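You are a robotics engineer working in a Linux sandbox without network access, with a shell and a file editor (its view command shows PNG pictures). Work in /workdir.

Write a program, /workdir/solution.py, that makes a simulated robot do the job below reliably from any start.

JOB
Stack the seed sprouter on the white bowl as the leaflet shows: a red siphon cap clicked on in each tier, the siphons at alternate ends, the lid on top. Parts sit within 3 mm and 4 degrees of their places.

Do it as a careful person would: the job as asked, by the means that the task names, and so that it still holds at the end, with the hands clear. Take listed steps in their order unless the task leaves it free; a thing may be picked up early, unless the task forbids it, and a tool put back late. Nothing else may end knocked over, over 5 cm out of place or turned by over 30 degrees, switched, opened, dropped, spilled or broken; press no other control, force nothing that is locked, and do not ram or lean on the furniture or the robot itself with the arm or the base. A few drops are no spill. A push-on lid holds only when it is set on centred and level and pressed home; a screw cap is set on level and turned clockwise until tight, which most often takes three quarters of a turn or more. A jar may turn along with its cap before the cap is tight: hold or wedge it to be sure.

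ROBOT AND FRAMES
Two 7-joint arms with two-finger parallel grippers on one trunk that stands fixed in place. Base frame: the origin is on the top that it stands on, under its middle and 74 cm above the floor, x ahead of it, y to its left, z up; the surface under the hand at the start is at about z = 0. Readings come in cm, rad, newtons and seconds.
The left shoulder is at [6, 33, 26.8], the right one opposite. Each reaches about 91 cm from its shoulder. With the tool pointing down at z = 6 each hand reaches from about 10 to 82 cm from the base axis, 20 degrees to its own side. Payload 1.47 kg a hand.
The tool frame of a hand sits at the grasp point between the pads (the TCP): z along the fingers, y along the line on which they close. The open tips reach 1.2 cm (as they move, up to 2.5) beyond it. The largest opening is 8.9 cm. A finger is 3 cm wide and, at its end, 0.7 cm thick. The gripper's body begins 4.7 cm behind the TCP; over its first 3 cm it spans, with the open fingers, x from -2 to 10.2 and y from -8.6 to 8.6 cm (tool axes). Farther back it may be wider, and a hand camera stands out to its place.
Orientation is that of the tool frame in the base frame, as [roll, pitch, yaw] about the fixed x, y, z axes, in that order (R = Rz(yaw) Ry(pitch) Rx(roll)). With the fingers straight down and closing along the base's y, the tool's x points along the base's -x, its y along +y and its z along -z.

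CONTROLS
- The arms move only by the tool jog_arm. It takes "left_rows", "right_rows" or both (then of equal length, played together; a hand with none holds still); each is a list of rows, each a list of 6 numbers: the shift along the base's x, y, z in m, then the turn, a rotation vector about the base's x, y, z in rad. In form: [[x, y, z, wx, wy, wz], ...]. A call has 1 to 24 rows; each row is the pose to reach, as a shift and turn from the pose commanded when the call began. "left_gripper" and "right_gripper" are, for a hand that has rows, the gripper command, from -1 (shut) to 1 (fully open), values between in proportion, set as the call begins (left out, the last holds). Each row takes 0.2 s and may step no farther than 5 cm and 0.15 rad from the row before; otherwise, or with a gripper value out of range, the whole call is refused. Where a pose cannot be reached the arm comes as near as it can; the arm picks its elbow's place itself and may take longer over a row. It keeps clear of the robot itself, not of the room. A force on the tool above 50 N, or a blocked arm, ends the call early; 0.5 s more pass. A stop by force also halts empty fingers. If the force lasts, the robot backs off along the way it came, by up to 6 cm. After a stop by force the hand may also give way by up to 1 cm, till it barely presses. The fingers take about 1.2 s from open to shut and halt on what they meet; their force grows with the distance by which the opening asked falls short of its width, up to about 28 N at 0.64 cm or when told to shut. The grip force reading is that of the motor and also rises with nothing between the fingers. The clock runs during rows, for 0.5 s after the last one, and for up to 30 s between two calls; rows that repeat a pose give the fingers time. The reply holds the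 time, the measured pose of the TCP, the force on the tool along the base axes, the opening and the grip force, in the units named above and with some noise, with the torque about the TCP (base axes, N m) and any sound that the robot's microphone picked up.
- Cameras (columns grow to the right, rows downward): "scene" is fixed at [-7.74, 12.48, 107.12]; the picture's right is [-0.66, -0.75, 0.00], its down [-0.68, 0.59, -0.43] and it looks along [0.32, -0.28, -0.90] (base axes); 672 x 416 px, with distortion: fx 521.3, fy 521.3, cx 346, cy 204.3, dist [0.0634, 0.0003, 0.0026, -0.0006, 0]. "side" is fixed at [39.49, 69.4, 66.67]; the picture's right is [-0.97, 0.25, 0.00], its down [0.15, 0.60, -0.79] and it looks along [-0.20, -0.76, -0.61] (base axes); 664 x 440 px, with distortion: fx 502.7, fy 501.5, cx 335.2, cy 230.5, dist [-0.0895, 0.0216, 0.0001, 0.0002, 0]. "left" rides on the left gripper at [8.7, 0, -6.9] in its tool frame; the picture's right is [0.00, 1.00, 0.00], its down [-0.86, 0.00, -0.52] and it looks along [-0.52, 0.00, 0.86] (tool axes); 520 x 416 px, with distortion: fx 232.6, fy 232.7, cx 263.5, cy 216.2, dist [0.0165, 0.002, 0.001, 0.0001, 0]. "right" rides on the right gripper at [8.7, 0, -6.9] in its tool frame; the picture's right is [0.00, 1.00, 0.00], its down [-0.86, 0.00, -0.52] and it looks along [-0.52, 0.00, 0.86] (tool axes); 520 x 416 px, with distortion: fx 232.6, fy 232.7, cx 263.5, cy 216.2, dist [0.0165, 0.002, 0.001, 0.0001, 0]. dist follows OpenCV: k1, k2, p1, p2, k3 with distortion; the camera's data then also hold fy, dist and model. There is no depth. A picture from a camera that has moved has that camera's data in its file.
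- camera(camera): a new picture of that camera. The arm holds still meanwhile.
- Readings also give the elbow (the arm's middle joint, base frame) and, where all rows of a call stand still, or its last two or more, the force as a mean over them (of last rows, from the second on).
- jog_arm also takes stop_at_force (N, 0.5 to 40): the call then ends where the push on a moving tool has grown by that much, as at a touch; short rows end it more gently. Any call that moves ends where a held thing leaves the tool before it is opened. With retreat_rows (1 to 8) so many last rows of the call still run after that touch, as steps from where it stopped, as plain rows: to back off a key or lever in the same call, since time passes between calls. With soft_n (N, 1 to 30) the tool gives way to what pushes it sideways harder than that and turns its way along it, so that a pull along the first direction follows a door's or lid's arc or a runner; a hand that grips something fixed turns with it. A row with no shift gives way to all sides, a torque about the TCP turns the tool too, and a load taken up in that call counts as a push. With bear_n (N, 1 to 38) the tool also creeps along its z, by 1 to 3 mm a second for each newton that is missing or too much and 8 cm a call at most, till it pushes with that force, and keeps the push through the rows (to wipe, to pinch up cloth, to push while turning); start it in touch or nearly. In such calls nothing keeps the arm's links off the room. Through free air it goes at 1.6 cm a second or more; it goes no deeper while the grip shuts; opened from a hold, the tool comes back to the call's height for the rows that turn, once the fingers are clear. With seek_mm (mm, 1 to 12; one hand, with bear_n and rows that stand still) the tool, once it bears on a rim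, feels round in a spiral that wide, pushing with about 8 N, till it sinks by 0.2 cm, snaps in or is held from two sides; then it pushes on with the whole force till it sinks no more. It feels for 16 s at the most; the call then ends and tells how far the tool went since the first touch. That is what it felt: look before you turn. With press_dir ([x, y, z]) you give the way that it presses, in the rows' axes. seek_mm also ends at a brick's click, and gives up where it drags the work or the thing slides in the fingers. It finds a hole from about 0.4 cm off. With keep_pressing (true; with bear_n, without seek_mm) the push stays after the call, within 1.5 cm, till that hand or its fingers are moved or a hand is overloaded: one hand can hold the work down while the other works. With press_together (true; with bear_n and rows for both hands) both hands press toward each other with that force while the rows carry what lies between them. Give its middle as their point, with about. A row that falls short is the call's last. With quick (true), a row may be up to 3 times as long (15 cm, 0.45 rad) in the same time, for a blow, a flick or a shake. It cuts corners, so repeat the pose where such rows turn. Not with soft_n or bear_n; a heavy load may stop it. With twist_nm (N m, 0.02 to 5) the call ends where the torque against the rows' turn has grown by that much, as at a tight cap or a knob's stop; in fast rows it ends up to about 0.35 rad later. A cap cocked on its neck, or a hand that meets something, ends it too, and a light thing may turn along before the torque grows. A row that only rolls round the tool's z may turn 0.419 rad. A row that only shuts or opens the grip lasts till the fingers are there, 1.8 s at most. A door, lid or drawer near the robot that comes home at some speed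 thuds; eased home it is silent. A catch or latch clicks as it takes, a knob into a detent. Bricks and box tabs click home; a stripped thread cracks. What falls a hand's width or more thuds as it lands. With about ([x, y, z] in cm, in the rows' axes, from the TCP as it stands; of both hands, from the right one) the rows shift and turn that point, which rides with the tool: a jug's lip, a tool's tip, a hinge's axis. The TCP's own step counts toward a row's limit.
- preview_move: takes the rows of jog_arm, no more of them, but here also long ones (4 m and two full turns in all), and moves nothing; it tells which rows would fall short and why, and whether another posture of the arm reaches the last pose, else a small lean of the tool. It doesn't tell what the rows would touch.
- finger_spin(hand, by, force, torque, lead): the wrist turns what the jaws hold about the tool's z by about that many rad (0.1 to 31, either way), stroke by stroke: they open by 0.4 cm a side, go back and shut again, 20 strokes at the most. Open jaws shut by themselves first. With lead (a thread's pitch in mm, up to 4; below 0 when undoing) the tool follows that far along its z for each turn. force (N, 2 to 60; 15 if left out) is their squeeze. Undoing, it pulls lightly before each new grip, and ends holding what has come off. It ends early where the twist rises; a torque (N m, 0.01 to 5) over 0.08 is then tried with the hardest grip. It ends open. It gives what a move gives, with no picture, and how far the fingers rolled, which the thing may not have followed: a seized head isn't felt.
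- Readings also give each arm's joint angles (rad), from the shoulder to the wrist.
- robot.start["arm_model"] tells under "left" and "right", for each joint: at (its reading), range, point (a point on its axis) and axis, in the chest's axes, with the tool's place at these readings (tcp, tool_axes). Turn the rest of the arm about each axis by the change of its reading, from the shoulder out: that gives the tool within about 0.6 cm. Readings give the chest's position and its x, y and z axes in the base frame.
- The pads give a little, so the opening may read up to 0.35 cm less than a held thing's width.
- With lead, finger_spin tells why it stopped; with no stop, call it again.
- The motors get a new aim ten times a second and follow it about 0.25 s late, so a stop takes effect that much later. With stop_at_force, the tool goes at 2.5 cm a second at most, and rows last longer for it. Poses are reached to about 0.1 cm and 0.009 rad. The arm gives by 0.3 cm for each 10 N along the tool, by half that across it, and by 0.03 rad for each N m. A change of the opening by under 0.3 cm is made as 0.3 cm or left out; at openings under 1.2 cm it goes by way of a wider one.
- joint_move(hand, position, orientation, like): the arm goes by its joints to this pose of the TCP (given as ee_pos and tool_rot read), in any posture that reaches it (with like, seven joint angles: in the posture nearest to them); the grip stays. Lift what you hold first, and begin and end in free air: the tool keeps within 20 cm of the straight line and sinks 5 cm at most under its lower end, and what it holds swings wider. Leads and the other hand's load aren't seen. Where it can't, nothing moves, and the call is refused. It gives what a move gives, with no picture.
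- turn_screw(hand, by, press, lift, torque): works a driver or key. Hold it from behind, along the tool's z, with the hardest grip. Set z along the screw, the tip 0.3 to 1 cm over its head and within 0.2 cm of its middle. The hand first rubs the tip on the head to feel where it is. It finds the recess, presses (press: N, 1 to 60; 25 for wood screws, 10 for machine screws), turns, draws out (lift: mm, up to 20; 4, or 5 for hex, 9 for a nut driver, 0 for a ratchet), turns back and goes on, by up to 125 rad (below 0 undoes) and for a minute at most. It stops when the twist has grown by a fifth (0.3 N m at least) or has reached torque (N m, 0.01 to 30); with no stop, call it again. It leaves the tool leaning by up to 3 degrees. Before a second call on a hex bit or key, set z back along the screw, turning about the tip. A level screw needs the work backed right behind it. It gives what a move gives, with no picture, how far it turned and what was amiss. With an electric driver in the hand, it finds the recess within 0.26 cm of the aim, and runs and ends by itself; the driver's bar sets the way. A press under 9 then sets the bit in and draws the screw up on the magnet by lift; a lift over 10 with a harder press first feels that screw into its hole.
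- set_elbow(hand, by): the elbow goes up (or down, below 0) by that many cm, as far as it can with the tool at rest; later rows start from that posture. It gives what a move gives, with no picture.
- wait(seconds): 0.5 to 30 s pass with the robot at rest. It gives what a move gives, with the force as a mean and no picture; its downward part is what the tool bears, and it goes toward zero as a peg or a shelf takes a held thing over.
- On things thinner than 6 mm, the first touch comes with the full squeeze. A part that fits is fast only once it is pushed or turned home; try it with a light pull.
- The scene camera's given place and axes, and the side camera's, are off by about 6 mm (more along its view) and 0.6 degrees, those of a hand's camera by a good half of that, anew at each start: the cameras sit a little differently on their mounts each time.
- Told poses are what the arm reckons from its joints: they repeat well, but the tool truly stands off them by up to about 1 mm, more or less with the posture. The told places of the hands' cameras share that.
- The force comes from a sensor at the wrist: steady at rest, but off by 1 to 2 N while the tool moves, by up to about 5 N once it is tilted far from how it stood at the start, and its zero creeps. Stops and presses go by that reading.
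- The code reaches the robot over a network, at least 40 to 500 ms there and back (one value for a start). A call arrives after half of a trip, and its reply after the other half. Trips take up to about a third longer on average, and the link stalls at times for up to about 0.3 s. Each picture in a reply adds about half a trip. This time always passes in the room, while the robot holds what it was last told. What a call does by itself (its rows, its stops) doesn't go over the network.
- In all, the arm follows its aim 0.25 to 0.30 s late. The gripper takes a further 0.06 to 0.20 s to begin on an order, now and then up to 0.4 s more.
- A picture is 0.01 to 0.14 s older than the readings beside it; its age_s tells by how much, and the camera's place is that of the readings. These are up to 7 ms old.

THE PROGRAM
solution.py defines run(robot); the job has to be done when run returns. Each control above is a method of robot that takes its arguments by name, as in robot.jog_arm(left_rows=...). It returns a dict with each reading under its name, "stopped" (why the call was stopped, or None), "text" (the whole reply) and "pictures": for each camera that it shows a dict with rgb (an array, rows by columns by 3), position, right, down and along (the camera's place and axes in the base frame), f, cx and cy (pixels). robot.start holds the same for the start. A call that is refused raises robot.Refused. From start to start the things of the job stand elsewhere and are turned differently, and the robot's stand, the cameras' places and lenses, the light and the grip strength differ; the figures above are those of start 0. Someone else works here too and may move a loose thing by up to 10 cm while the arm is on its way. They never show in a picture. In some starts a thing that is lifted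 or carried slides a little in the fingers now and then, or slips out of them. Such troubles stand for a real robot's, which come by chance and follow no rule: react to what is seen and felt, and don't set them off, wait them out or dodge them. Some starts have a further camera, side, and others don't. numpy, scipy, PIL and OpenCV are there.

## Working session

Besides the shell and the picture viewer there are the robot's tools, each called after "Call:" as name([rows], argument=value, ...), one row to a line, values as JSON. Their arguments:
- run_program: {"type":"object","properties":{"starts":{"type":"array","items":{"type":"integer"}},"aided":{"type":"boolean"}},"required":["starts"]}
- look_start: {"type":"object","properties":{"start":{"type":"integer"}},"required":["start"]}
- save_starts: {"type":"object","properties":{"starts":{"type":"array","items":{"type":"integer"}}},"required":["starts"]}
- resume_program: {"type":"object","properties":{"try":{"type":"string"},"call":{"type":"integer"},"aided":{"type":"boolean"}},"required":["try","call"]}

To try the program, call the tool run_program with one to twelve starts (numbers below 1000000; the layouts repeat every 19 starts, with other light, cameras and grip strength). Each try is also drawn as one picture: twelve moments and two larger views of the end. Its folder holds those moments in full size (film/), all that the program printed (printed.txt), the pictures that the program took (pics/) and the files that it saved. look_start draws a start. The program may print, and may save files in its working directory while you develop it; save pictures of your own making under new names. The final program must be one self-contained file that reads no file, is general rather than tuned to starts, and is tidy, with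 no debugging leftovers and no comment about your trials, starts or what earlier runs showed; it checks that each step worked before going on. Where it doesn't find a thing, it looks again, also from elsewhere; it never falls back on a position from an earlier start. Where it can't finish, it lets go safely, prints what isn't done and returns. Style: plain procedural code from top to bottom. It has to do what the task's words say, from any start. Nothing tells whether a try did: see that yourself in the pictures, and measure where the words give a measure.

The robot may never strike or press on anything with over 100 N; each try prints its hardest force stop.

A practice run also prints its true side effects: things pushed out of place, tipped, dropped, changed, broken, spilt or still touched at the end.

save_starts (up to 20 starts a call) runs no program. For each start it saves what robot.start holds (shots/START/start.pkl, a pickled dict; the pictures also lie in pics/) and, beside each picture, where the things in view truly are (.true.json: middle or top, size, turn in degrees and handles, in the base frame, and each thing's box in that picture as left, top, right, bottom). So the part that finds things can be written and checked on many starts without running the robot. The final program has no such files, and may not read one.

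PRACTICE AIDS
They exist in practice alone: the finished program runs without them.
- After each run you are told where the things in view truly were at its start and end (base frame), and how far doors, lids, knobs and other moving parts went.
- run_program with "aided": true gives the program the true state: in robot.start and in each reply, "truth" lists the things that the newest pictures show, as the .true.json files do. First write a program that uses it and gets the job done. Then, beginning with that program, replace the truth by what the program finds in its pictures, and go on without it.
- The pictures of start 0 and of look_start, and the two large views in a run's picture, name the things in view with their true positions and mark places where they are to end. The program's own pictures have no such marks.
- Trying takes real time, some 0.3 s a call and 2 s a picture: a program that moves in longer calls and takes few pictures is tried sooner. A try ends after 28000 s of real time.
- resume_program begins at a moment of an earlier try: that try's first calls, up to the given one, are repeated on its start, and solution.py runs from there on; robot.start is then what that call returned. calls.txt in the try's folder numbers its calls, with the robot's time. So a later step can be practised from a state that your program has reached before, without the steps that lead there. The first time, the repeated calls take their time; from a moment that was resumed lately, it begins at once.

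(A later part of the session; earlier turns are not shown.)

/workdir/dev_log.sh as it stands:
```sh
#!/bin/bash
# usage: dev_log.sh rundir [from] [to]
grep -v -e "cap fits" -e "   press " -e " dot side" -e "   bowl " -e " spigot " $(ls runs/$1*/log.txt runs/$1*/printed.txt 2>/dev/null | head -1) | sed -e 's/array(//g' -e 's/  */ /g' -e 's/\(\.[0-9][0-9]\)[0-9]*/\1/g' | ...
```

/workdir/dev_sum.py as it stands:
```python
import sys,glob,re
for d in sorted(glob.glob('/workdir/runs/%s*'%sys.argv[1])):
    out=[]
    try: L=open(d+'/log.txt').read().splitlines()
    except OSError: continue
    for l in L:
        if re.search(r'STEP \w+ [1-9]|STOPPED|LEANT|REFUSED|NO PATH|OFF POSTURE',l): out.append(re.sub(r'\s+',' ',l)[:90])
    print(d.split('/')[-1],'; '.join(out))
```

Call:
run_program(starts=[169,180,181,182,183,184,185,186,187,188,189,190])

```text
start 169: the program ran to its end; ended at 922 s after 528 calls; force stops 0; side effects: none; picture: runs/033_start169/film.png
truly, at the start (base frame, cm): drip bowl middle [34.1, 2.0, 2.4], turned -145.0 degrees; sprouting tier middle [32.4, 21.3, 2.9], turned 160.0 degrees; sprouting tier middle [38.2, 36.2, 2.9], turned -11.0 degrees; sprouting tier middle [35.2, -16.6, 2.9], turned 0.0 degrees; sprouter lid middle [35.7, -32.5, 2.4], turned 146.0 degrees; siphon cap middle [23.2, -11.9, 1.8], turned 41.0 degrees; siphon cap middle [23.0, -23.3, 2.0], turned -90.0 degrees; siphon cap middle [15.0, -27.2, 0.9], turned -174.0 degrees; sprouter leaflet middle [57.5, 4.8, 13.3], turned -90.0 degrees; tray board middle [32.5, 25.8, 0.5], turned -97.0 degrees; siphon board middle [32.2, -23.3, 0.5], turned -90.0 degrees
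truly, at the end (base frame, cm): drip bowl middle [34.1, 2.1, 2.4], turned -145.0 degrees; sprouting tier middle [34.0, 1.9, 9.6], turned 35.0 degrees; sprouting tier middle [34.1, 2.0, 13.0], turned -145.0 degrees; sprouting tier middle [34.0, 2.0, 6.2], turned -145.0 degrees; sprouter lid middle [34.1, 2.0, 15.9], turned -144.0 degrees; siphon cap middle [30.1, -0.8, 6.1], turned -144.0 degrees; siphon cap middle [38.0, 4.7, 9.5], turned -39.0 degrees; siphon cap middle [30.2, -0.8, 12.9], turned 59.0 degrees; tray board middle [32.5, 25.8, 0.5], turned -97.0 degrees; siphon board middle [32.2, -23.3, 0.5], turned -90.0 degrees
The sprouter is stacked.
cpu 22.4

start 180: the program ran to its end; ended at 676 s after 503 calls; force stops 0; side effects: none; picture: runs/033_start180/film.png
truly, at the start (base frame, cm): drip bowl middle [33.0, -4.8, 2.4], turned -54.0 degrees; sprouting tier middle [36.6, 12.5, 2.9], turned -2.0 degrees; sprouting tier middle [45.4, 27.3, 2.9], turned 72.0 degrees; sprouting tier middle [39.9, -22.8, 2.9], turned 0.0 degrees; sprouter lid middle [37.8, -40.4, 2.4], turned -156.0 degrees; siphon cap middle [29.7, -20.1, 1.8], turned -38.0 degrees; siphon cap middle [30.0, -28.4, 1.8], turned 63.0 degrees; siphon cap middle [19.0, -36.2, 0.9], turned -165.0 degrees; sprouter leaflet middle [61.3, -8.2, 13.3], turned -88.0 degrees; siphon board middle [36.9, -29.4, 0.5], turned -90.0 degrees; tray board middle [36.8, 19.1, 0.5], turned -92.0 degrees
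truly, at the end (base frame, cm): drip bowl middle [24.0, -1.9, 2.4], turned -54.0 degrees; sprouting tier middle [24.2, -2.1, 9.6], turned 126.0 degrees; sprouting tier middle [24.1, -2.0, 13.0], turned -53.0 degrees; sprouting tier middle [24.1, -2.0, 6.2], turned -54.0 degrees; sprouter lid middle [24.1, -1.9, 15.9], turned -53.0 degrees; siphon cap middle [26.9, -5.8, 6.1], turned 69.0 degrees; siphon cap middle [21.3, 1.8, 9.5], turned -48.0 degrees; siphon cap middle [27.0, -5.9, 12.9], turned 163.0 degrees; siphon board middle [36.9, -29.4, 0.5], turned -90.0 degrees; tray board middle [36.8, 19.1, 0.5], turned -92.0 degrees
The sprouter is stacked.
cpu 17.4

start 181: the program ran to its end; ended at 993 s after 651 calls; force stops 0; side effects: none; picture: runs/033_start181/film.png
truly, at the start (base frame, cm): drip bowl middle [23.8, 5.0, 2.4], turned 103.0 degrees; sprouting tier middle [28.6, 21.7, 2.9], turned 4.0 degrees; sprouting tier middle [27.6, 34.8, 2.9], turned 4.0 degrees; sprouting tier middle [29.9, -12.6, 2.9], turned -2.0 degrees; sprouter lid middle [32.1, -32.5, 2.3], turned 163.0 degrees; siphon cap middle [17.7, -12.8, 2.0], turned -92.0 degrees; siphon cap middle [18.1, -20.7, 1.8], turned -111.0 degrees; siphon cap middle [10.3, -23.3, 0.9], turned -70.0 degrees; sprouter leaflet middle [51.4, 7.0, 13.3], turned -87.0 degrees; tray board middle [28.1, 28.2, 0.5], turned -86.0 degrees; siphon board middle [26.7, -19.1, 0.5], turned -92.0 degrees
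truly, at the end (base frame, cm): drip bowl middle [23.8, 5.0, 2.4], turned 103.0 degrees; sprouting tier middle [23.8, 5.1, 9.6], turned -78.0 degrees; sprouting tier middle [23.7, 5.1, 13.0], turned 102.0 degrees; sprouting tier middle [23.8, 5.1, 6.2], turned 103.0 degrees; sprouter lid middle [23.8, 5.0, 15.9], turned -78.0 degrees; siphon cap middle [22.7, 9.8, 6.1], turned -20.0 degrees; siphon cap middle [24.8, 0.4, 9.5], turned -128.0 degrees; siphon cap middle [22.7, 9.7, 12.9], turned 21.0 degrees; tray board middle [28.1, 28.2, 0.5], turned -86.0 degrees; siphon board middle [26.7, -19.1, 0.5], turned -92.0 degrees; sprouter leaflet middle [51.4, 7.0, 13.3], turned -87.0 degrees
The sprouter is stacked.
cpu 20.2

start 182: the program ran to its end; ended at 948 s after 669 calls; force stops 0; side effects: none; picture: runs/033_start182/film.png
truly, at the start (base frame, cm): drip bowl middle [25.6, 9.7, 2.4], turned -99.0 degrees; sprouting tier middle [27.2, 27.0, 2.9], turned -5.0 degrees; sprouting tier middle [27.7, 44.7, 2.9], turned -77.0 degrees; sprouting tier middle [31.1, -7.7, 2.9], turned -1.0 degrees; sprouter lid middle [32.0, -24.8, 2.4], turned 12.0 degrees; siphon cap middle [21.0, -6.4, 1.8], turned 60.0 degrees; siphon cap middle [18.8, -14.1, 2.0], turned -91.0 degrees; siphon cap middle [10.9, -21.4, 0.9], turned -134.0 degrees; siphon board middle [28.0, -14.3, 0.5], turned -91.0 degrees; sprouter leaflet middle [49.7, 21.4, 13.3], turned -90.0 degrees; tray board middle [27.8, 33.5, 0.5], turned -95.0 degrees
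truly, at the end (base frame, cm): drip bowl middle [25.6, 9.7, 2.4], turned -98.0 degrees; sprouting tier middle [25.6, 9.7, 9.6], turned 82.0 degrees; sprouting tier middle [25.6, 9.6, 13.0], turned -98.0 degrees; sprouting tier middle [25.6, 9.6, 6.2], turned -98.0 degrees; sprouter lid middle [25.6, 9.6, 15.9], turned 82.0 degrees; siphon cap middle [24.9, 4.9, 6.1], turned 103.0 degrees; siphon cap middle [26.3, 14.4, 9.5], turned -15.0 degrees; siphon cap middle [25.0, 4.8, 12.9], turned -48.0 degrees; sprouter leaflet middle [49.7, 21.4, 13.3], turned -90.0 degrees; tray board middle [27.8, 33.5, 0.5], turned -95.0 degrees; siphon board middle [28.0, -14.3, 0.5], turned -91.0 degrees
The sprouter is stacked.
cpu 25.6

start 183: the program ran to its end; ended at 756 s after 474 calls; force stops 0; side effects: none; picture: runs/033_start183/film.png
truly, at the start (base frame, cm): drip bowl middle [32.6, 0.1, 2.4], turned 150.0 degrees; sprouting tier middle [35.0, 16.1, 2.9], turned -3.0 degrees; sprouting tier middle [39.1, 31.6, 2.9], turned -92.0 degrees; sprouting tier middle [35.2, -16.0, 2.9], turned 173.0 degrees; sprouter lid middle [34.9, -31.0, 2.4], turned 0.0 degrees; siphon cap middle [22.7, -18.4, 2.0], turned -90.0 degrees; siphon cap middle [22.7, -24.4, 2.0], turned -90.0 degrees; siphon cap middle [19.0, -27.5, 1.2], turned -170.0 degrees; siphon board middle [31.9, -24.4, 0.5], turned -90.0 degrees; sprouter leaflet middle [56.4, 0.1, 13.3], turned -90.0 degrees; tray board middle [35.4, 22.7, 0.5], turned -93.0 degrees
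truly, at the end (base frame, cm): drip bowl middle [32.6, 0.1, 2.4], turned 150.0 degrees; sprouting tier middle [32.7, 0.0, 9.6], turned -30.0 degrees; sprouting tier middle [32.7, 0.1, 13.0], turned 150.0 degrees; sprouting tier middle [32.7, 0.1, 6.2], turned 150.0 degrees; sprouter lid middle [32.6, 0.1, 15.9], turned -30.0 degrees; siphon cap middle [28.5, 2.5, 6.1], turned -120.0 degrees; siphon cap middle [36.9, -2.4, 9.5], turned -10.0 degrees; siphon cap middle [28.5, 2.6, 12.9], turned 175.0 degrees; siphon board middle [31.9, -24.4, 0.5], turned -90.0 degrees; tray board middle [35.4, 22.7, 0.5], turned -93.0 degrees
The sprouter is stacked.
cpu 13.6

start 184: the program ran to its end; ended at 800 s after 525 calls; force stops 0; side effects: none; picture: runs/033_start184/film.png
truly, at the start (base frame, cm): drip bowl middle [35.5, 3.7, 2.4], turned 23.0 degrees; sprouting tier middle [39.8, 21.6, 2.9], turned 11.0 degrees; sprouting tier middle [36.2, 37.7, 2.9], turned 125.0 degrees; sprouting tier middle [41.8, -13.5, 2.9], turned -170.0 degrees; sprouter lid middle [42.1, -28.8, 2.4], turned -86.0 degrees; siphon cap middle [27.7, -13.4, 2.0], turned -90.0 degrees; siphon cap middle [30.7, -21.8, 1.8], turned -136.0 degrees; siphon cap middle [20.8, -25.8, 0.9], turned 70.0 degrees; siphon board middle [36.9, -19.4, 0.5], turned -90.0 degrees; sprouter leaflet middle [62.4, 0.5, 13.3], turned -87.0 degrees; tray board middle [38.5, 28.1, 0.5], turned -79.0 degrees
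truly, at the end (base frame, cm): drip bowl middle [35.5, 3.7, 2.4], turned 23.0 degrees; sprouting tier middle [35.6, 3.7, 9.6], turned -157.0 degrees; sprouting tier middle [35.6, 3.7, 13.0], turned 24.0 degrees; sprouting tier middle [35.5, 3.7, 6.2], turned 24.0 degrees; sprouter lid middle [35.6, 3.8, 15.9], turned 24.0 degrees; siphon cap middle [39.9, 5.6, 6.1], turned -17.0 degrees; siphon cap middle [31.2, 1.8, 9.5], turned -180.0 degrees; siphon cap middle [40.0, 5.6, 12.9], turned 0.0 degrees; tray board middle [38.5, 28.1, 0.5], turned -79.0 degrees; siphon board middle [36.9, -19.4, 0.5], turned -90.0 degrees
The sprouter is stacked.
cpu 20.6

start 185: the program ran to its end; ended at 668 s after 450 calls; force stops 0; side effects: none; picture: runs/033_start185/film.png
truly, at the start (base frame, cm): drip bowl middle [27.2, -4.8, 2.4], turned 41.0 degrees; sprouting tier middle [33.1, 12.8, 2.9], turned -3.0 degrees; sprouting tier middle [31.8, 30.9, 2.9], turned 8.0 degrees; sprouting tier middle [36.6, -23.0, 2.9], turned 94.0 degrees; sprouter lid middle [39.6, -42.7, 2.3], turned 134.0 degrees; siphon cap middle [25.2, -24.3, 1.8], turned -7.0 degrees; siphon cap middle [22.7, -29.4, 2.0], turned -90.0 degrees; siphon cap middle [24.2, -37.5, 1.8], turned 52.0 degrees; siphon board middle [31.9, -29.4, 0.5], turned -90.0 degrees; sprouter leaflet middle [56.0, -4.6, 13.3], turned -90.0 degrees; tray board middle [33.5, 19.4, 0.5], turned -93.0 degrees
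truly, at the end (base frame, cm): drip bowl middle [27.2, -4.8, 2.4], turned 40.0 degrees; sprouting tier middle [27.2, -4.9, 9.6], turned -140.0 degrees; sprouting tier middle [27.2, -4.9, 13.0], turned 40.0 degrees; sprouting tier middle [27.2, -4.8, 6.2], turned 40.0 degrees; sprouter lid middle [27.2, -4.9, 15.9], turned -140.0 degrees; siphon cap middle [23.5, -8.0, 9.5], turned -122.0 degrees; siphon cap middle [30.9, -1.8, 12.9], turned 78.0 degrees; siphon board middle [31.9, -29.4, 0.5], turned -90.0 degrees; tray board middle [33.5, 19.4, 0.5], turned -93.0 degrees; sprouter leaflet middle [56.0, -4.6, 13.3], turned -90.0 degrees
The sprouter is stacked.
cpu 13.4

start 186: the program ran to its end; ended at 1047 s after 708 calls; force stops 0; side effects: none; picture: runs/033_start186/film.png
truly, at the start (base frame, cm): drip bowl middle [29.4, 4.6, 2.4], turned -94.0 degrees; sprouting tier middle [27.5, 20.8, 2.9], turned -177.0 degrees; sprouting tier middle [27.9, 41.4, 2.9], turned 46.0 degrees; sprouting tier middle [34.1, -13.6, 2.9], turned -7.0 degrees; sprouter lid middle [34.5, -29.4, 2.4], turned -30.0 degrees; siphon cap middle [23.0, -7.8, 1.8], turned -33.0 degrees; siphon cap middle [22.9, -15.8, 1.8], turned -128.0 degrees; siphon cap middle [17.1, -21.2, 0.9], turned -83.0 degrees; siphon board middle [30.4, -19.8, 0.5], turned -97.0 degrees; sprouter leaflet middle [57.8, 3.6, 13.3], turned -89.0 degrees; tray board middle [29.9, 31.1, 0.5], turned -88.0 degrees
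truly, at the end (base frame, cm): drip bowl middle [29.4, 4.6, 2.4], turned -94.0 degrees; sprouting tier middle [29.4, 4.6, 9.6], turned 87.0 degrees; sprouting tier middle [29.4, 4.6, 13.0], turned -93.0 degrees; sprouting tier middle [29.4, 4.6, 6.2], turned -93.0 degrees; sprouter lid middle [29.4, 4.6, 15.9], turned 87.0 degrees; siphon cap middle [29.1, -0.2, 6.1], turned -3.0 degrees; siphon cap middle [29.6, 9.4, 9.5], turned 65.0 degrees; siphon cap middle [29.1, -0.2, 12.9], turned 119.0 degrees; tray board middle [29.9, 31.1, 0.5], turned -88.0 degrees; siphon board middle [30.4, -19.8, 0.5], turned -97.0 degrees
The sprouter is stacked.
cpu 33.3

start 187: the program ran to its end; ended at 730 s after 554 calls; force stops 0; side effects: none; picture: runs/033_start187/film.png
truly, at the start (base frame, cm): drip bowl middle [35.8, -2.3, 2.4], turned -109.0 degrees; sprouting tier middle [39.3, 16.0, 2.9], turned -1.0 degrees; sprouting tier middle [41.8, 34.0, 2.9], turned 63.0 degrees; sprouting tier middle [41.0, -20.0, 2.9], turned -2.0 degrees; sprouter lid middle [42.7, -37.4, 2.4], turned -151.0 degrees; siphon cap middle [29.0, -14.1, 1.8], turned -174.0 degrees; siphon cap middle [28.6, -26.2, 2.0], turned -92.0 degrees; siphon cap middle [28.5, -30.3, 1.8], turned -5.0 degrees; tray board middle [39.4, 22.6, 0.5], turned -91.0 degrees; siphon board middle [37.8, -26.5, 0.5], turned -92.0 degrees; sprouter leaflet middle [61.9, -0.8, 13.3], turned -90.0 degrees
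truly, at the end (base frame, cm): drip bowl middle [36.3, -1.8, 2.4], turned -109.0 degrees; sprouting tier middle [36.4, -1.8, 9.6], turned 72.0 degrees; sprouting tier middle [36.3, -1.9, 13.0], turned -108.0 degrees; sprouting tier middle [36.4, -1.8, 6.2], turned -109.0 degrees; sprouter lid middle [36.3, -1.9, 15.9], turned -108.0 degrees; siphon cap middle [34.8, -6.3, 6.1], turned -64.0 degrees; siphon cap middle [37.9, 2.8, 9.5], turned -94.0 degrees; siphon cap middle [34.9, -6.4, 12.9], turned -76.0 degrees; siphon board middle [37.8, -26.5, 0.5], turned -92.0 degrees; tray board middle [39.4, 22.6, 0.5], turned -91.0 degrees
The sprouter is stacked.
cpu 19.8

start 188: the program ran to its end; ended at 807 s after 500 calls; force stops 0; side effects: none; picture: runs/033_start188/film.png
truly, at the start (base frame, cm): drip bowl middle [34.1, 2.0, 2.4], turned -145.0 degrees; sprouting tier middle [32.4, 21.3, 2.9], turned 160.0 degrees; sprouting tier middle [38.2, 36.2, 2.9], turned -11.0 degrees; sprouting tier middle [35.2, -16.6, 2.9], turned 0.0 degrees; sprouter lid middle [35.7, -32.5, 2.4], turned 146.0 degrees; siphon cap middle [23.2, -11.9, 1.8], turned 41.0 degrees; siphon cap middle [23.0, -23.3, 2.0], turned -90.0 degrees; siphon cap middle [15.0, -27.2, 0.9], turned -174.0 degrees; sprouter leaflet middle [57.5, 4.8, 13.3], turned -90.0 degrees; tray board middle [32.5, 25.8, 0.5], turned -97.0 degrees; siphon board middle [32.2, -23.3, 0.5], turned -90.0 degrees
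truly, at the end (base frame, cm): drip bowl middle [34.1, 2.1, 2.4], turned -145.0 degrees; sprouting tier middle [34.1, 2.2, 9.6], turned 35.0 degrees; sprouting tier middle [34.1, 2.2, 13.0], turned -146.0 degrees; sprouting tier middle [34.1, 2.2, 6.2], turned -145.0 degrees; sprouter lid middle [34.1, 2.1, 15.9], turned -146.0 degrees; siphon cap middle [30.2, -0.6, 6.1], turned -148.0 degrees; siphon cap middle [38.1, 5.0, 9.5], turned -13.0 degrees; siphon cap middle [30.2, -0.5, 12.9], turned 0.0 degrees; tray board middle [32.5, 25.8, 0.5], turned -97.0 degrees; siphon board middle [32.2, -23.3, 0.5], turned -90.0 degrees
The sprouter is stacked.
cpu 19.2

start 189: the program ran to its end; ended at 764 s after 563 calls; force stops 0; side effects: none; picture: runs/033_start189/film.png
truly, at the start (base frame, cm): drip bowl middle [24.8, 7.6, 2.4], turned 94.0 degrees; sprouting tier middle [27.0, 24.6, 2.9], turned -11.0 degrees; sprouting tier middle [29.5, 37.5, 2.9], turned -11.0 degrees; sprouting tier middle [29.9, -12.8, 2.9], turned 0.0 degrees; sprouter lid middle [29.9, -26.0, 2.4], turned 0.0 degrees; siphon cap middle [17.9, -10.3, 1.8], turned -173.0 degrees; siphon cap middle [17.7, -19.4, 2.0], turned -90.0 degrees; siphon cap middle [11.4, -21.1, 0.9], turned -89.0 degrees; sprouter leaflet middle [52.6, 9.9, 13.3], turned -90.0 degrees; siphon board middle [26.9, -19.4, 0.5], turned -90.0 degrees; tray board middle [28.3, 31.0, 0.5], turned -101.0 degrees
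truly, at the end (base frame, cm): drip bowl middle [24.8, 7.6, 2.4], turned 94.0 degrees; sprouting tier middle [24.8, 7.6, 9.6], turned -86.0 degrees; sprouting tier middle [24.8, 7.5, 13.0], turned 94.0 degrees; sprouting tier middle [24.8, 7.6, 6.2], turned 94.0 degrees; sprouter lid middle [24.9, 7.5, 15.9], turned 94.0 degrees; siphon cap middle [24.5, 12.4, 6.1], turned 118.0 degrees; siphon cap middle [25.1, 2.8, 9.5], turned -175.0 degrees; siphon cap middle [24.5, 12.3, 12.9], turned 130.0 degrees; tray board middle [28.3, 31.0, 0.5], turned -101.0 degrees; siphon board middle [26.9, -19.4, 0.5], turned -90.0 degrees; sprouter leaflet middle [52.6, 9.9, 13.3], turned -90.0 degrees
The sprouter is stacked.
cpu 16.8

start 190: the program ran to its end; ended at 1479 s after 1114 calls; force stops 0; side effects: none; picture: runs/033_start190/film.png
truly, at the start (base frame, cm): drip bowl middle [23.4, -9.1, 2.4], turned -172.0 degrees; sprouting tier middle [25.7, 9.5, 2.9], turned -138.0 degrees; sprouting tier middle [34.6, 24.0, 2.9], turned -13.0 degrees; sprouting tier middle [29.9, -27.8, 2.9], turned 0.0 degrees; sprouter lid middle [36.8, -45.2, 2.4], turned -164.0 degrees; siphon cap middle [17.7, -28.4, 2.0], turned -90.0 degrees; siphon cap middle [19.0, -32.3, 1.8], turned 22.0 degrees; siphon cap middle [16.7, -36.2, 1.8], turned 101.0 degrees; sprouter leaflet middle [51.9, -10.1, 13.3], turned -93.0 degrees; siphon board middle [26.9, -34.4, 0.5], turned -90.0 degrees; tray board middle [27.7, 14.5, 0.5], turned -102.0 degrees
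truly, at the end (base frame, cm): 
Not done: the cap of tier 3, the lid.
cpu 74.1
```

```bash
cd /workdir; python dev_sum.py 033; grep -E "UNSETTLED|LEANT" runs/033*/log.txt | head; python dev_capdrops.py 033; grep -n "STEP" runs/033_start190/log.txt
```

```text
033_start169 [90 171s] STEP stack_tier 1 level 0; [194 350s] OFF POSTURE right [ 0.05 0.01 0.06 2.43 0.59 1.02 -2.38] [-0.59 0.01 0.71 2.44 
033_start180 [41 60s] STEP get_ready 1 level 0
033_start181 [173 256s] STEP fit_siphon 1 level 1
033_start182 [186 254s] STEP fit_siphon 1 level 1
033_start183 [255 404s] STOPPED jog_arm stopped in row 5 (left hand): the held thing left the tool; the; [274 433s] STEP stack_tier 1 level 2
033_start184 [383 583s] STEP fit_siphon 1 level 3
033_start185 
033_start186 [450 665s] STEP fit_siphon 1 level 3; [507 742s] STEP fit_siphon 2 level 3
033_start187 [134 177s] STEP fit_siphon 1 level 1; [155 206s] STOPPED jog_arm stopped in row 3 (left hand): the held thing left the tool; the; [180 236s] STEP fit_siphon 2 level 1
033_start188 
033_start189 
033_start190 [111 166s] STOPPED jog_arm stopped in row 2 (left hand): the held thing left the tool; the; [133 192s] STEP fit_siphon 1 level 1; [183 266s] STEP fit_siphon 2 level 1; [216 306s] STEP fit_siphon 3 level 1; [362 509s] STEP fit_siphon 1 level 2; [396 550s] STEP fit_siphon 2 level 2; [424 585s] STEP fit_siphon 3 level 2; [441 612s] REFUSED right [-0.71 -0.49 0.02 2.65 0.22 1.47 0.2 ] [-0.94 -0.44 0.06 2.92 0.2; [602 846s] STOPPED jog_arm stopped in row 4 (left hand): the held thing left the tool; the; [622 871s] STEP stack_tier 1 level 2; [693 961s] STEP fit_siphon 1 level 3; [727 1001s] STEP fit_siphon 2 level 3; [757 1036s] STEP fit_siphon 3 level 3; [812 1102s] STEP fit_siphon 4 level 3; [846 1143s] STEP fit_siphon 5 level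 3; [880 1183s] STEP fit_siphon 6 level 3; [908 1220s] STEP fit_siphon 7 level 3; [963 1289s] STEP fit_siphon 8 level 3; [997 1335s] STEP fit_siphon 9 level 3; [1025 1369s] STEP fit_siphon 10 level 3; [1059 1409s] STEP fit_siphon 11 level 3
033_start187 155 jog_arm regrasp from [ 28.3 -10.4   3.3] at [ 28.3 -10.3   3.8] -> ['[187 245s] cap [29.57 -8.77 1.03] [-0.84 -0.55 0. ] found 0.']
033_start190 111 jog_arm regrasp from [ 17.7 -28.3   4.8] at [ 17.7 -28.3   7.1] -> ['[143 208s] cap [ 16.28 -29.62 1.7 ] [-0.96 -0.28 0. ] found ']
{'starts': 12, 'plans': 87, 'updown': 0, 'lay': 0}
1:[0 0s] STEP get_ready 0 level 0
23:[50 74s] STEP stack_tier 0 level 0
37:[93 139s] STEP fit_siphon 0 level 1
52:[133 192s] STEP fit_siphon 1 level 1
69:[183 266s] STEP fit_siphon 2 level 1
83:[216 306s] STEP fit_siphon 3 level 1
118:[296 425s] STEP stack_tier 0 level 1
132:[330 470s] STEP fit_siphon 0 level 2
146:[362 509s] STEP fit_siphon 1 level 2
160:[396 550s] STEP fit_siphon 2 level 2
170:[424 585s] STEP fit_siphon 3 level 2
225:[584 817s] STEP stack_tier 0 level 2
236:[622 871s] STEP stack_tier 1 level 2
250:[660 924s] STEP fit_siphon 0 level 3
264:[693 961s] STEP fit_siphon 1 level 3
278:[727 1001s] STEP fit_siphon 2 level 3
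290:[757 1036s] STEP fit_siphon 3 level 3
304:[812 1102s] STEP fit_siphon 4 level 3
318:[846 1143s] STEP fit_siphon 5 level 3
332:[880 1183s] STEP fit_siphon 6 level 3
342:[908 1220s] STEP fit_siphon 7 level 3
356:[963 1289s] STEP fit_siphon 8 level 3
370:[997 1335s] STEP fit_siphon 9 level 3
380:[1025 1369s] STEP fit_siphon 10 level 3
394:[1059 1409s] STEP fit_siphon 11 level 3
```

View /workdir/runs/033_start190/film.png

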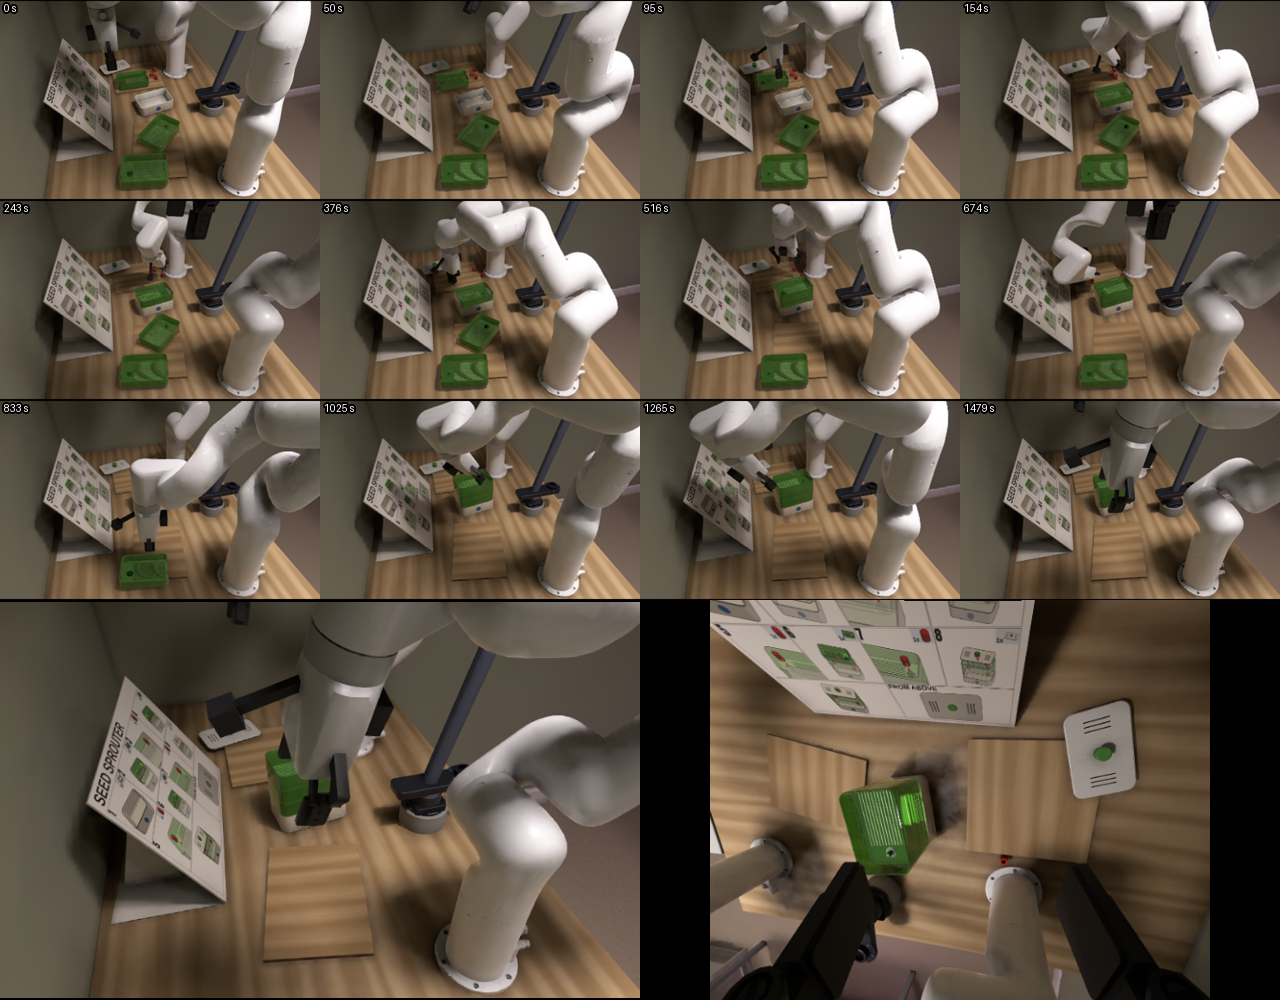

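```bash
cd /workdir; W=220 ./dev_log.sh 033_start190 93 440
```

```text
[93 139s] on stack tier [0.05 0.04 0. ] yaw 0.06 tilt 0.16 found 1.0 0.04 
[93 139s] STEP fit_siphon 0 level 1
[99 147s] cap [ 17.74 -28.35 1.94] [0. 0. 1.] found 1.0 0.05 
[99 147s] end 1.0 facing 1.0 ratio 1.33
[99 147s] end 1.0 facing 0.81 ratio 1.21
[99 147s] cap plan ('left', 2.34, -30, [0.95, 0. , 1.7 ]), [-0.5 , 0. , -0.87]), [1.21, 0.62, 0.04, 1.65, 0.66, 0.89, 1.33]))
[103 154s] cap from hover [-0.07 -0.03 -0.02] found 1.0 
[108 163s] lowered [-0.05 0.01 -0.05] [0.5 0. 0.5] False
[109 164s] shut 1.66 [0.5 0.1 0.8] [0.96 0. 1.65]
[111 166s] STOPPED jog_arm stopped in row 2 (left hand): the held thing left the tool; the commanded pose is now the measured one
[118 176s] stack [23.44 -9.18 8.21] -171.68 shift [ 0.06 -0.02 0.02] found 1.0 0.02 tilt 0.03 
[121 179s] stack [23.39 -9.18 8.21] -171.64 shift [-0.05 -0. 0. ] found 1.0 0.03 tilt 0.08 
[124 182s] stack [23.45 -9.15 8.2 ] -171.72 shift [ 0.05 0.03 -0.01] found 1.0 0.03 tilt 0.04 
[127 184s] stack [23.42 -9.1 8.25] -171.69 shift [-0.03 0.05 0.05] found 1.0 0.04 tilt 0.0 
[133 192s] survey ('lid', [ 37.2, -45.1, 1.8]), 0.97) ('tier', [34.4, 24.1, 4.9]), 0.91) ('tier', [26. , 9.7, 4.9]), 0.81) ('tier', [ 37.2, -44.7, 4.9]), 0.65) ('tier', [ 6. , -32.7, 4.9]), 0.44) ('tier', [26. , -7.9, 4.
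[133 192s] STEP fit_siphon 1 level 1
[143 208s] cap [ 16.28 -29.62 1.7 ] [-0.96 -0.28 0. ] found 0.91 0.05 
[143 208s] end -1.0 facing 0.4 ratio 0.33
[146 212s] cap [ 16.29 -29.63 1.72] [-0.96 -0.28 0. ] found 0.94 0.04 
[146 212s] end -1.0 facing 0.4 ratio 0.32
[146 212s] end -1.0 facing 0.54 ratio 0.2
[146 212s] cap plan ('right', 16.79, -40, [ 0.25, -0. , 2.6 ]), [-0.54, -0.71, 0.45]), [ 0.81, -0.4 , -0.04, 2.89, -0.21, 1.33, -0.17]))
[155 230s] cap from hover [-0.09 0.11 -0.04] found 0.96 
[159 238s] lowered [ 0.01 0.03 -0.01] [ 0.5 -0.4 0. ] False
[160 240s] shut 0.0 [ 0.3 -0.5 -0.2] [0.23 0. 2.61]
[168 250s] stack [23.34 -9.15 8.21] -171.93 shift [-0.08 -0.04 -0.04] found 1.0 0.02 tilt 0.05 
[171 252s] stack [23.35 -9.09 8.22] -171.69 shift [0.01 0.06 0.01] found 0.98 0.02 tilt 0.08 
[174 255s] stack [23.35 -9.18 8.21] -171.9 shift [ 0.01 -0.09 -0.01] found 0.99 0.02 tilt 0.08 
[177 258s] stack [23.36 -9.1 8.22] -171.84 shift [0.01 0.08 0.01] found 1.0 0.04 tilt 0.01 
[183 266s] survey ('lid', [ 37.2, -45.1, 1.8]), 0.98) ('tier', [34.4, 24.1, 4.9]), 0.91) ('tier', [26. , 9.7, 4.9]), 0.81) ('tier', [ 37.2, -44.7, 4.9]), 0.65) ('tier', [ 6. , -32.7, 4.9]), 0.44) ('tier', [26. , -7.9, 4.
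[183 266s] STEP fit_siphon 2 level 1
[192 280s] cap [ 13.91 -30.4 1.21] [0. 0. 1.] found 0.69 0.07 
[195 283s] cap [ 13.91 -30.4 1.23] [0. 0. 1.] found 0.64 0.07 
[198 286s] cap [ 13.9 -30.4 1.27] [0. 0. 1.] found 0.65 0.07 
[198 286s] end 1.0 facing 0.94 ratio 0.25
[198 286s] cap plan None
[201 290s] stack [23.4 -9.15 8.19] -171.76 shift [ 0.04 -0.05 -0.03] found 1.0 0.02 tilt 0.03 
[204 293s] stack [23.41 -9.11 8.17] -171.71 shift [ 0.01 0.04 -0.02] found 0.99 0.03 tilt 0.06 
[207 296s] stack [23.38 -9.13 8.19] -171.8 shift [-0.03 -0.02 0.02] found 1.0 0.03 tilt 0.1 
[210 299s] stack [23.4 -9.16 8.21] -171.79 shift [ 0.02 -0.02 0.02] found 1.0 0.04 tilt 0.01 
[216 306s] survey ('lid', [ 37.2, -45.1, 1.8]), 0.98) ('tier', [34.4, 24.1, 4.9]), 0.91) ('tier', [26. , 9.7, 4.9]), 0.82) ('tier', [ 37.2, -44.7, 4.9]), 0.65) ('tier', [ 6. , -32.7, 4.9]), 0.44) ('tier', [26. , -7.9, 4.
[216 306s] STEP fit_siphon 3 level 1
[225 321s] cap [ 19.08 -32.38 1.79] [-0.91 -0.4 0. ] found 0.86 0.06 
[225 321s] end -1.0 facing 0.53 ratio 1.1
[225 321s] cap plan ('left', 3.35, -30, [-0.7 , 0. , 2.45]), [-0.5 , 0. , -0.87]), [ 0.93, 0.96, 0.18, 1.26, 0.95, 1.27, -2.14]))
[230 331s] cap from hover [ 0.01 0.04 -0.02] found 1.0 
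[233 338s] lowered [-0.02 0.02 -0.02] [0.4 0.2 0. ] False
[234 340s] shut 1.66 [0.9 0.5 0. ] [-0.71 -0. 2.44]
[240 352s] lowered [-0.02 0.01 0.66] [0. 0.8 0.7] True
[240 352s] set down 0.06 1.66
[251 364s] cap [ 30. -27.53 1.98] [0. 0. 1.] found 1.0 0.05 
[251 364s] end 1.0 facing 1.0 ratio 1.14
[251 364s] end 1.0 facing 0.83 ratio 1.23
[251 364s] cap plan ('left', 0.89, None, [0. , 0. , 2.3]), [ 0., 0., -1.]), [ 1.19, 0.75, 0. , 1.33, -0. , 1.06, 1.72]))
[255 368s] cap from hover [-0.02 -0.02 -0.01] found 1.0 
[257 375s] lowered [ 0.02 -0.03 -0. ] [ 0. 0.4 -0.1] False
[258 376s] shut 1.66 [-0.2 0.4 0. ] [-0.01 -0. 2.32]
[263 382s] stack [23.42 -9.15 8.21] -171.88 shift [ 0.02 0.01 -0. ] found 0.97 0.02 tilt 0.05 
[267 385s] cap in hand [-0.04 0.01 -0.04] found 1.0 
[273 394s] lowered [ 0.06 -0.01 0.47] [0.4 0.7 0.6] True
[273 394s] cap touch [ 0.06 -0.01 0.07] [0.4 0.7 0.6]
[279 401s] stack [23.41 -9.1 8.2 ] -171.99 shift [-0.01 0.04 -0.01] found 1.0 0.02 tilt 0.04 
[279 401s] cap in tier [ 4.78 -0.02 -1.8 ] 3.08
[283 408s] lowered [ 0.05 -0. 0.65] [0.1 0.7 1. ] True
[290 414s] HEARD ['heard: snap'] snap
[296 425s] stack [23.43 -9.14 8.21] -171.8 shift [ 0.02 -0.04 0.01] found 1.0 0.02 tilt 0.03 
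[296 425s] cap in tier [ 4.89 0.01 -1.8 ] 2.18
[296 425s] STEP stack_tier 0 level 1
[299 428s] tier [25.71 9.52 4.93] 42.12 tilt 0.14 shift [-0.29 -0.18 0.03] found 1.0 0.03 
[299 428s] grip ('left', 0.70, [ 2. , -4.86, 0.45]), [ 0.92, -0.19, -0. , 2.61, -0. , 0.72, 1.66]))
[303 432s] tier [25.69 9.53 4.9 ] -138.01 tilt 0.21 shift [-0.02 0.01 -0.04] found 1.0 0.03 
[306 439s] lowered [-0.07 -0.01 0. ] [0. 1. 0.3] False
[307 441s] shut 0.3 [0.2 1.1 0.4] [ 2.06 -4.86 0.43]
[312 450s] stack [23.4 -9.14 8.2 ] -171.78 shift [-0.03 0. -0.01] found 1.0 0.04 tilt 0.04 
[316 454s] in hand [ 2.1 -4.82 0.74] shift [0.04 0.04 0.32] turn [-0.14 -2.95 -0.06] found 1.0 0.08 
[321 460s] lowered [0.05 0.03 0.4 ] [0.4 1. 0.4] True
[321 460s] nest 0.0 [-0.11, 0.09, -0.01]
[324 463s] pull [0.02 0.03] [0.05 0.01 0.05] [0.7 0.7 0.2]
[330 470s] on stack tier [ 0.08 -0.01 -0.02] yaw 0.25 tilt 0.27 found 1.0 0.04 
[330 470s] STEP fit_siphon 0 level 2
[337 480s] cap [ 13.92 -30.4 1.21] [0. 0. 1.] found 0.64 0.08 
[340 483s] cap [ 13.91 -30.42 1.15] [0. 0. 1.] found 0.6 0.09 
[343 487s] cap [ 13.92 -30.42 1.23] [0. 0. 1.] found 0.62 0.08 
[343 487s] end 1.0 facing 0.94 ratio 0.26
[343 487s] cap plan None
[347 491s] stack [23.51 -9.15 11.59] 8.53 shift [ 0.03 -0.01 0. ] found 1.0 0.02 tilt 0.03 
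[350 494s] stack [23.5 -9.16 11.59] 8.6 shift [-0. -0.02 0.01] found 1.0 0.03 tilt 0.04 
[353 498s] stack [23.51 -9.13 11.56] 8.66 shift [ 0.01 0.03 -0.03] found 1.0 0.03 tilt 0.07 
[356 501s] stack [23.49 -9.16 11.59] 8.58 shift [-0.02 -0.02 0.03] found 1.0 0.04 tilt 0.01 
[362 509s] survey ('lid', [ 37.2, -45.1, 1.8]), 0.98) ('tier', [34.4, 24.1, 4.9]), 0.91) ('tier', [ 37.2, -44.7, 4.9]), 0.66) ('tier', [26.4, -7.9, 4.9]), 0.45) ('tier', [ 6. , -32.7, 4.9]), 0.44) ('tier', [50. , 9.3, 4.
[362 509s] STEP fit_siphon 1 level 2
[371 523s] cap [ 13.89 -30.41 1.11] [0. 0. 1.] found 0.68 0.07 
[374 526s] cap [ 13.91 -30.39 1.2 ] [0. 0. 1.] found 0.67 0.07 
[377 529s] cap [ 13.94 -30.39 1.2 ] [0. 0. 1.] found 0.66 0.07 
[377 529s] end 1.0 facing 0.94 ratio 0.26
[377 529s] cap plan None
[381 534s] stack [23.51 -9.15 11.57] 8.55 shift [ 0.02 0. -0.02] found 1.0 0.02 tilt 0.04 
[384 537s] stack [23.52 -9.15 11.57] 8.5 shift [ 0.01 -0. 0. ] found 1.0 0.03 tilt 0.04 
[387 540s] stack [23.49 -9.13 11.57] 8.7 shift [-0.03 0.02 -0.01] found 1.0 0.03 tilt 0.05 
[390 542s] stack [23.51 -9.17 11.57] 8.64 shift [ 0.02 -0.04 0.01] found 1.0 0.04 tilt 0.01 
[396 550s] survey ('lid', [ 37.2, -44.7, 1.8]), 0.97) ('tier', [34.4, 24.1, 4.9]), 0.91) ('tier', [ 37.2, -44.3, 4.9]), 0.65) ('tier', [26.4, -7.9, 4.9]), 0.45) ('tier', [ 6. , -32.7, 4.9]), 0.45) ('tier', [50. , 9.3, 4.
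[396 550s] STEP fit_siphon 2 level 2
[405 564s] cap [ 13.94 -30.44 1.22] [0. 0. 1.] found 0.71 0.07 
[405 564s] end 1.0 facing 0.94 ratio 0.27
[405 564s] cap plan None
[409 569s] stack [23.51 -9.15 11.57] 8.55 shift [ 0. 0.02 -0. ] found 1.0 0.02 tilt 0.04 
[412 572s] stack [23.52 -9.15 11.58] 8.56 shift [ 0.01 -0. 0.01] found 1.0 0.03 tilt 0.04 
[415 575s] stack [23.49 -9.13 11.56] 8.68 shift [-0.03 0.02 -0.02] found 1.0 0.03 tilt 0.06 
[418 578s] stack [23.51 -9.18 11.57] 8.57 shift [ 0.02 -0.05 0.02] found 1.0 0.04 tilt 0.01 
[424 585s] survey ('lid', [ 37.2, -44.7, 1.8]), 0.98) ('tier', [34.4, 24.1, 4.9]), 0.91) ('tier', [ 37.2, -44.3, 4.9]), 0.66) ('tier', [26.4, -7.9, 4.9]), 0.45) ('tier', [ 6. , -32.7, 4.9]), 0.44) ('tier', [50. , 9.3, 4.
[424 585s] STEP fit_siphon 3 level 2
[433 598s] cap [ 16.86 -36.12 1.71] [ 0.27 -0.96 0. ] found 0.89 0.05 
[433 598s] cap plan ('right', 5.23, 50, [ 0.15, -0. , 2.7 ]), [ 0.77, 0. , -0.64]), [-0.94, -0.44, 0.06, 2.92, 0.29, 1.33, 0.23]))
```

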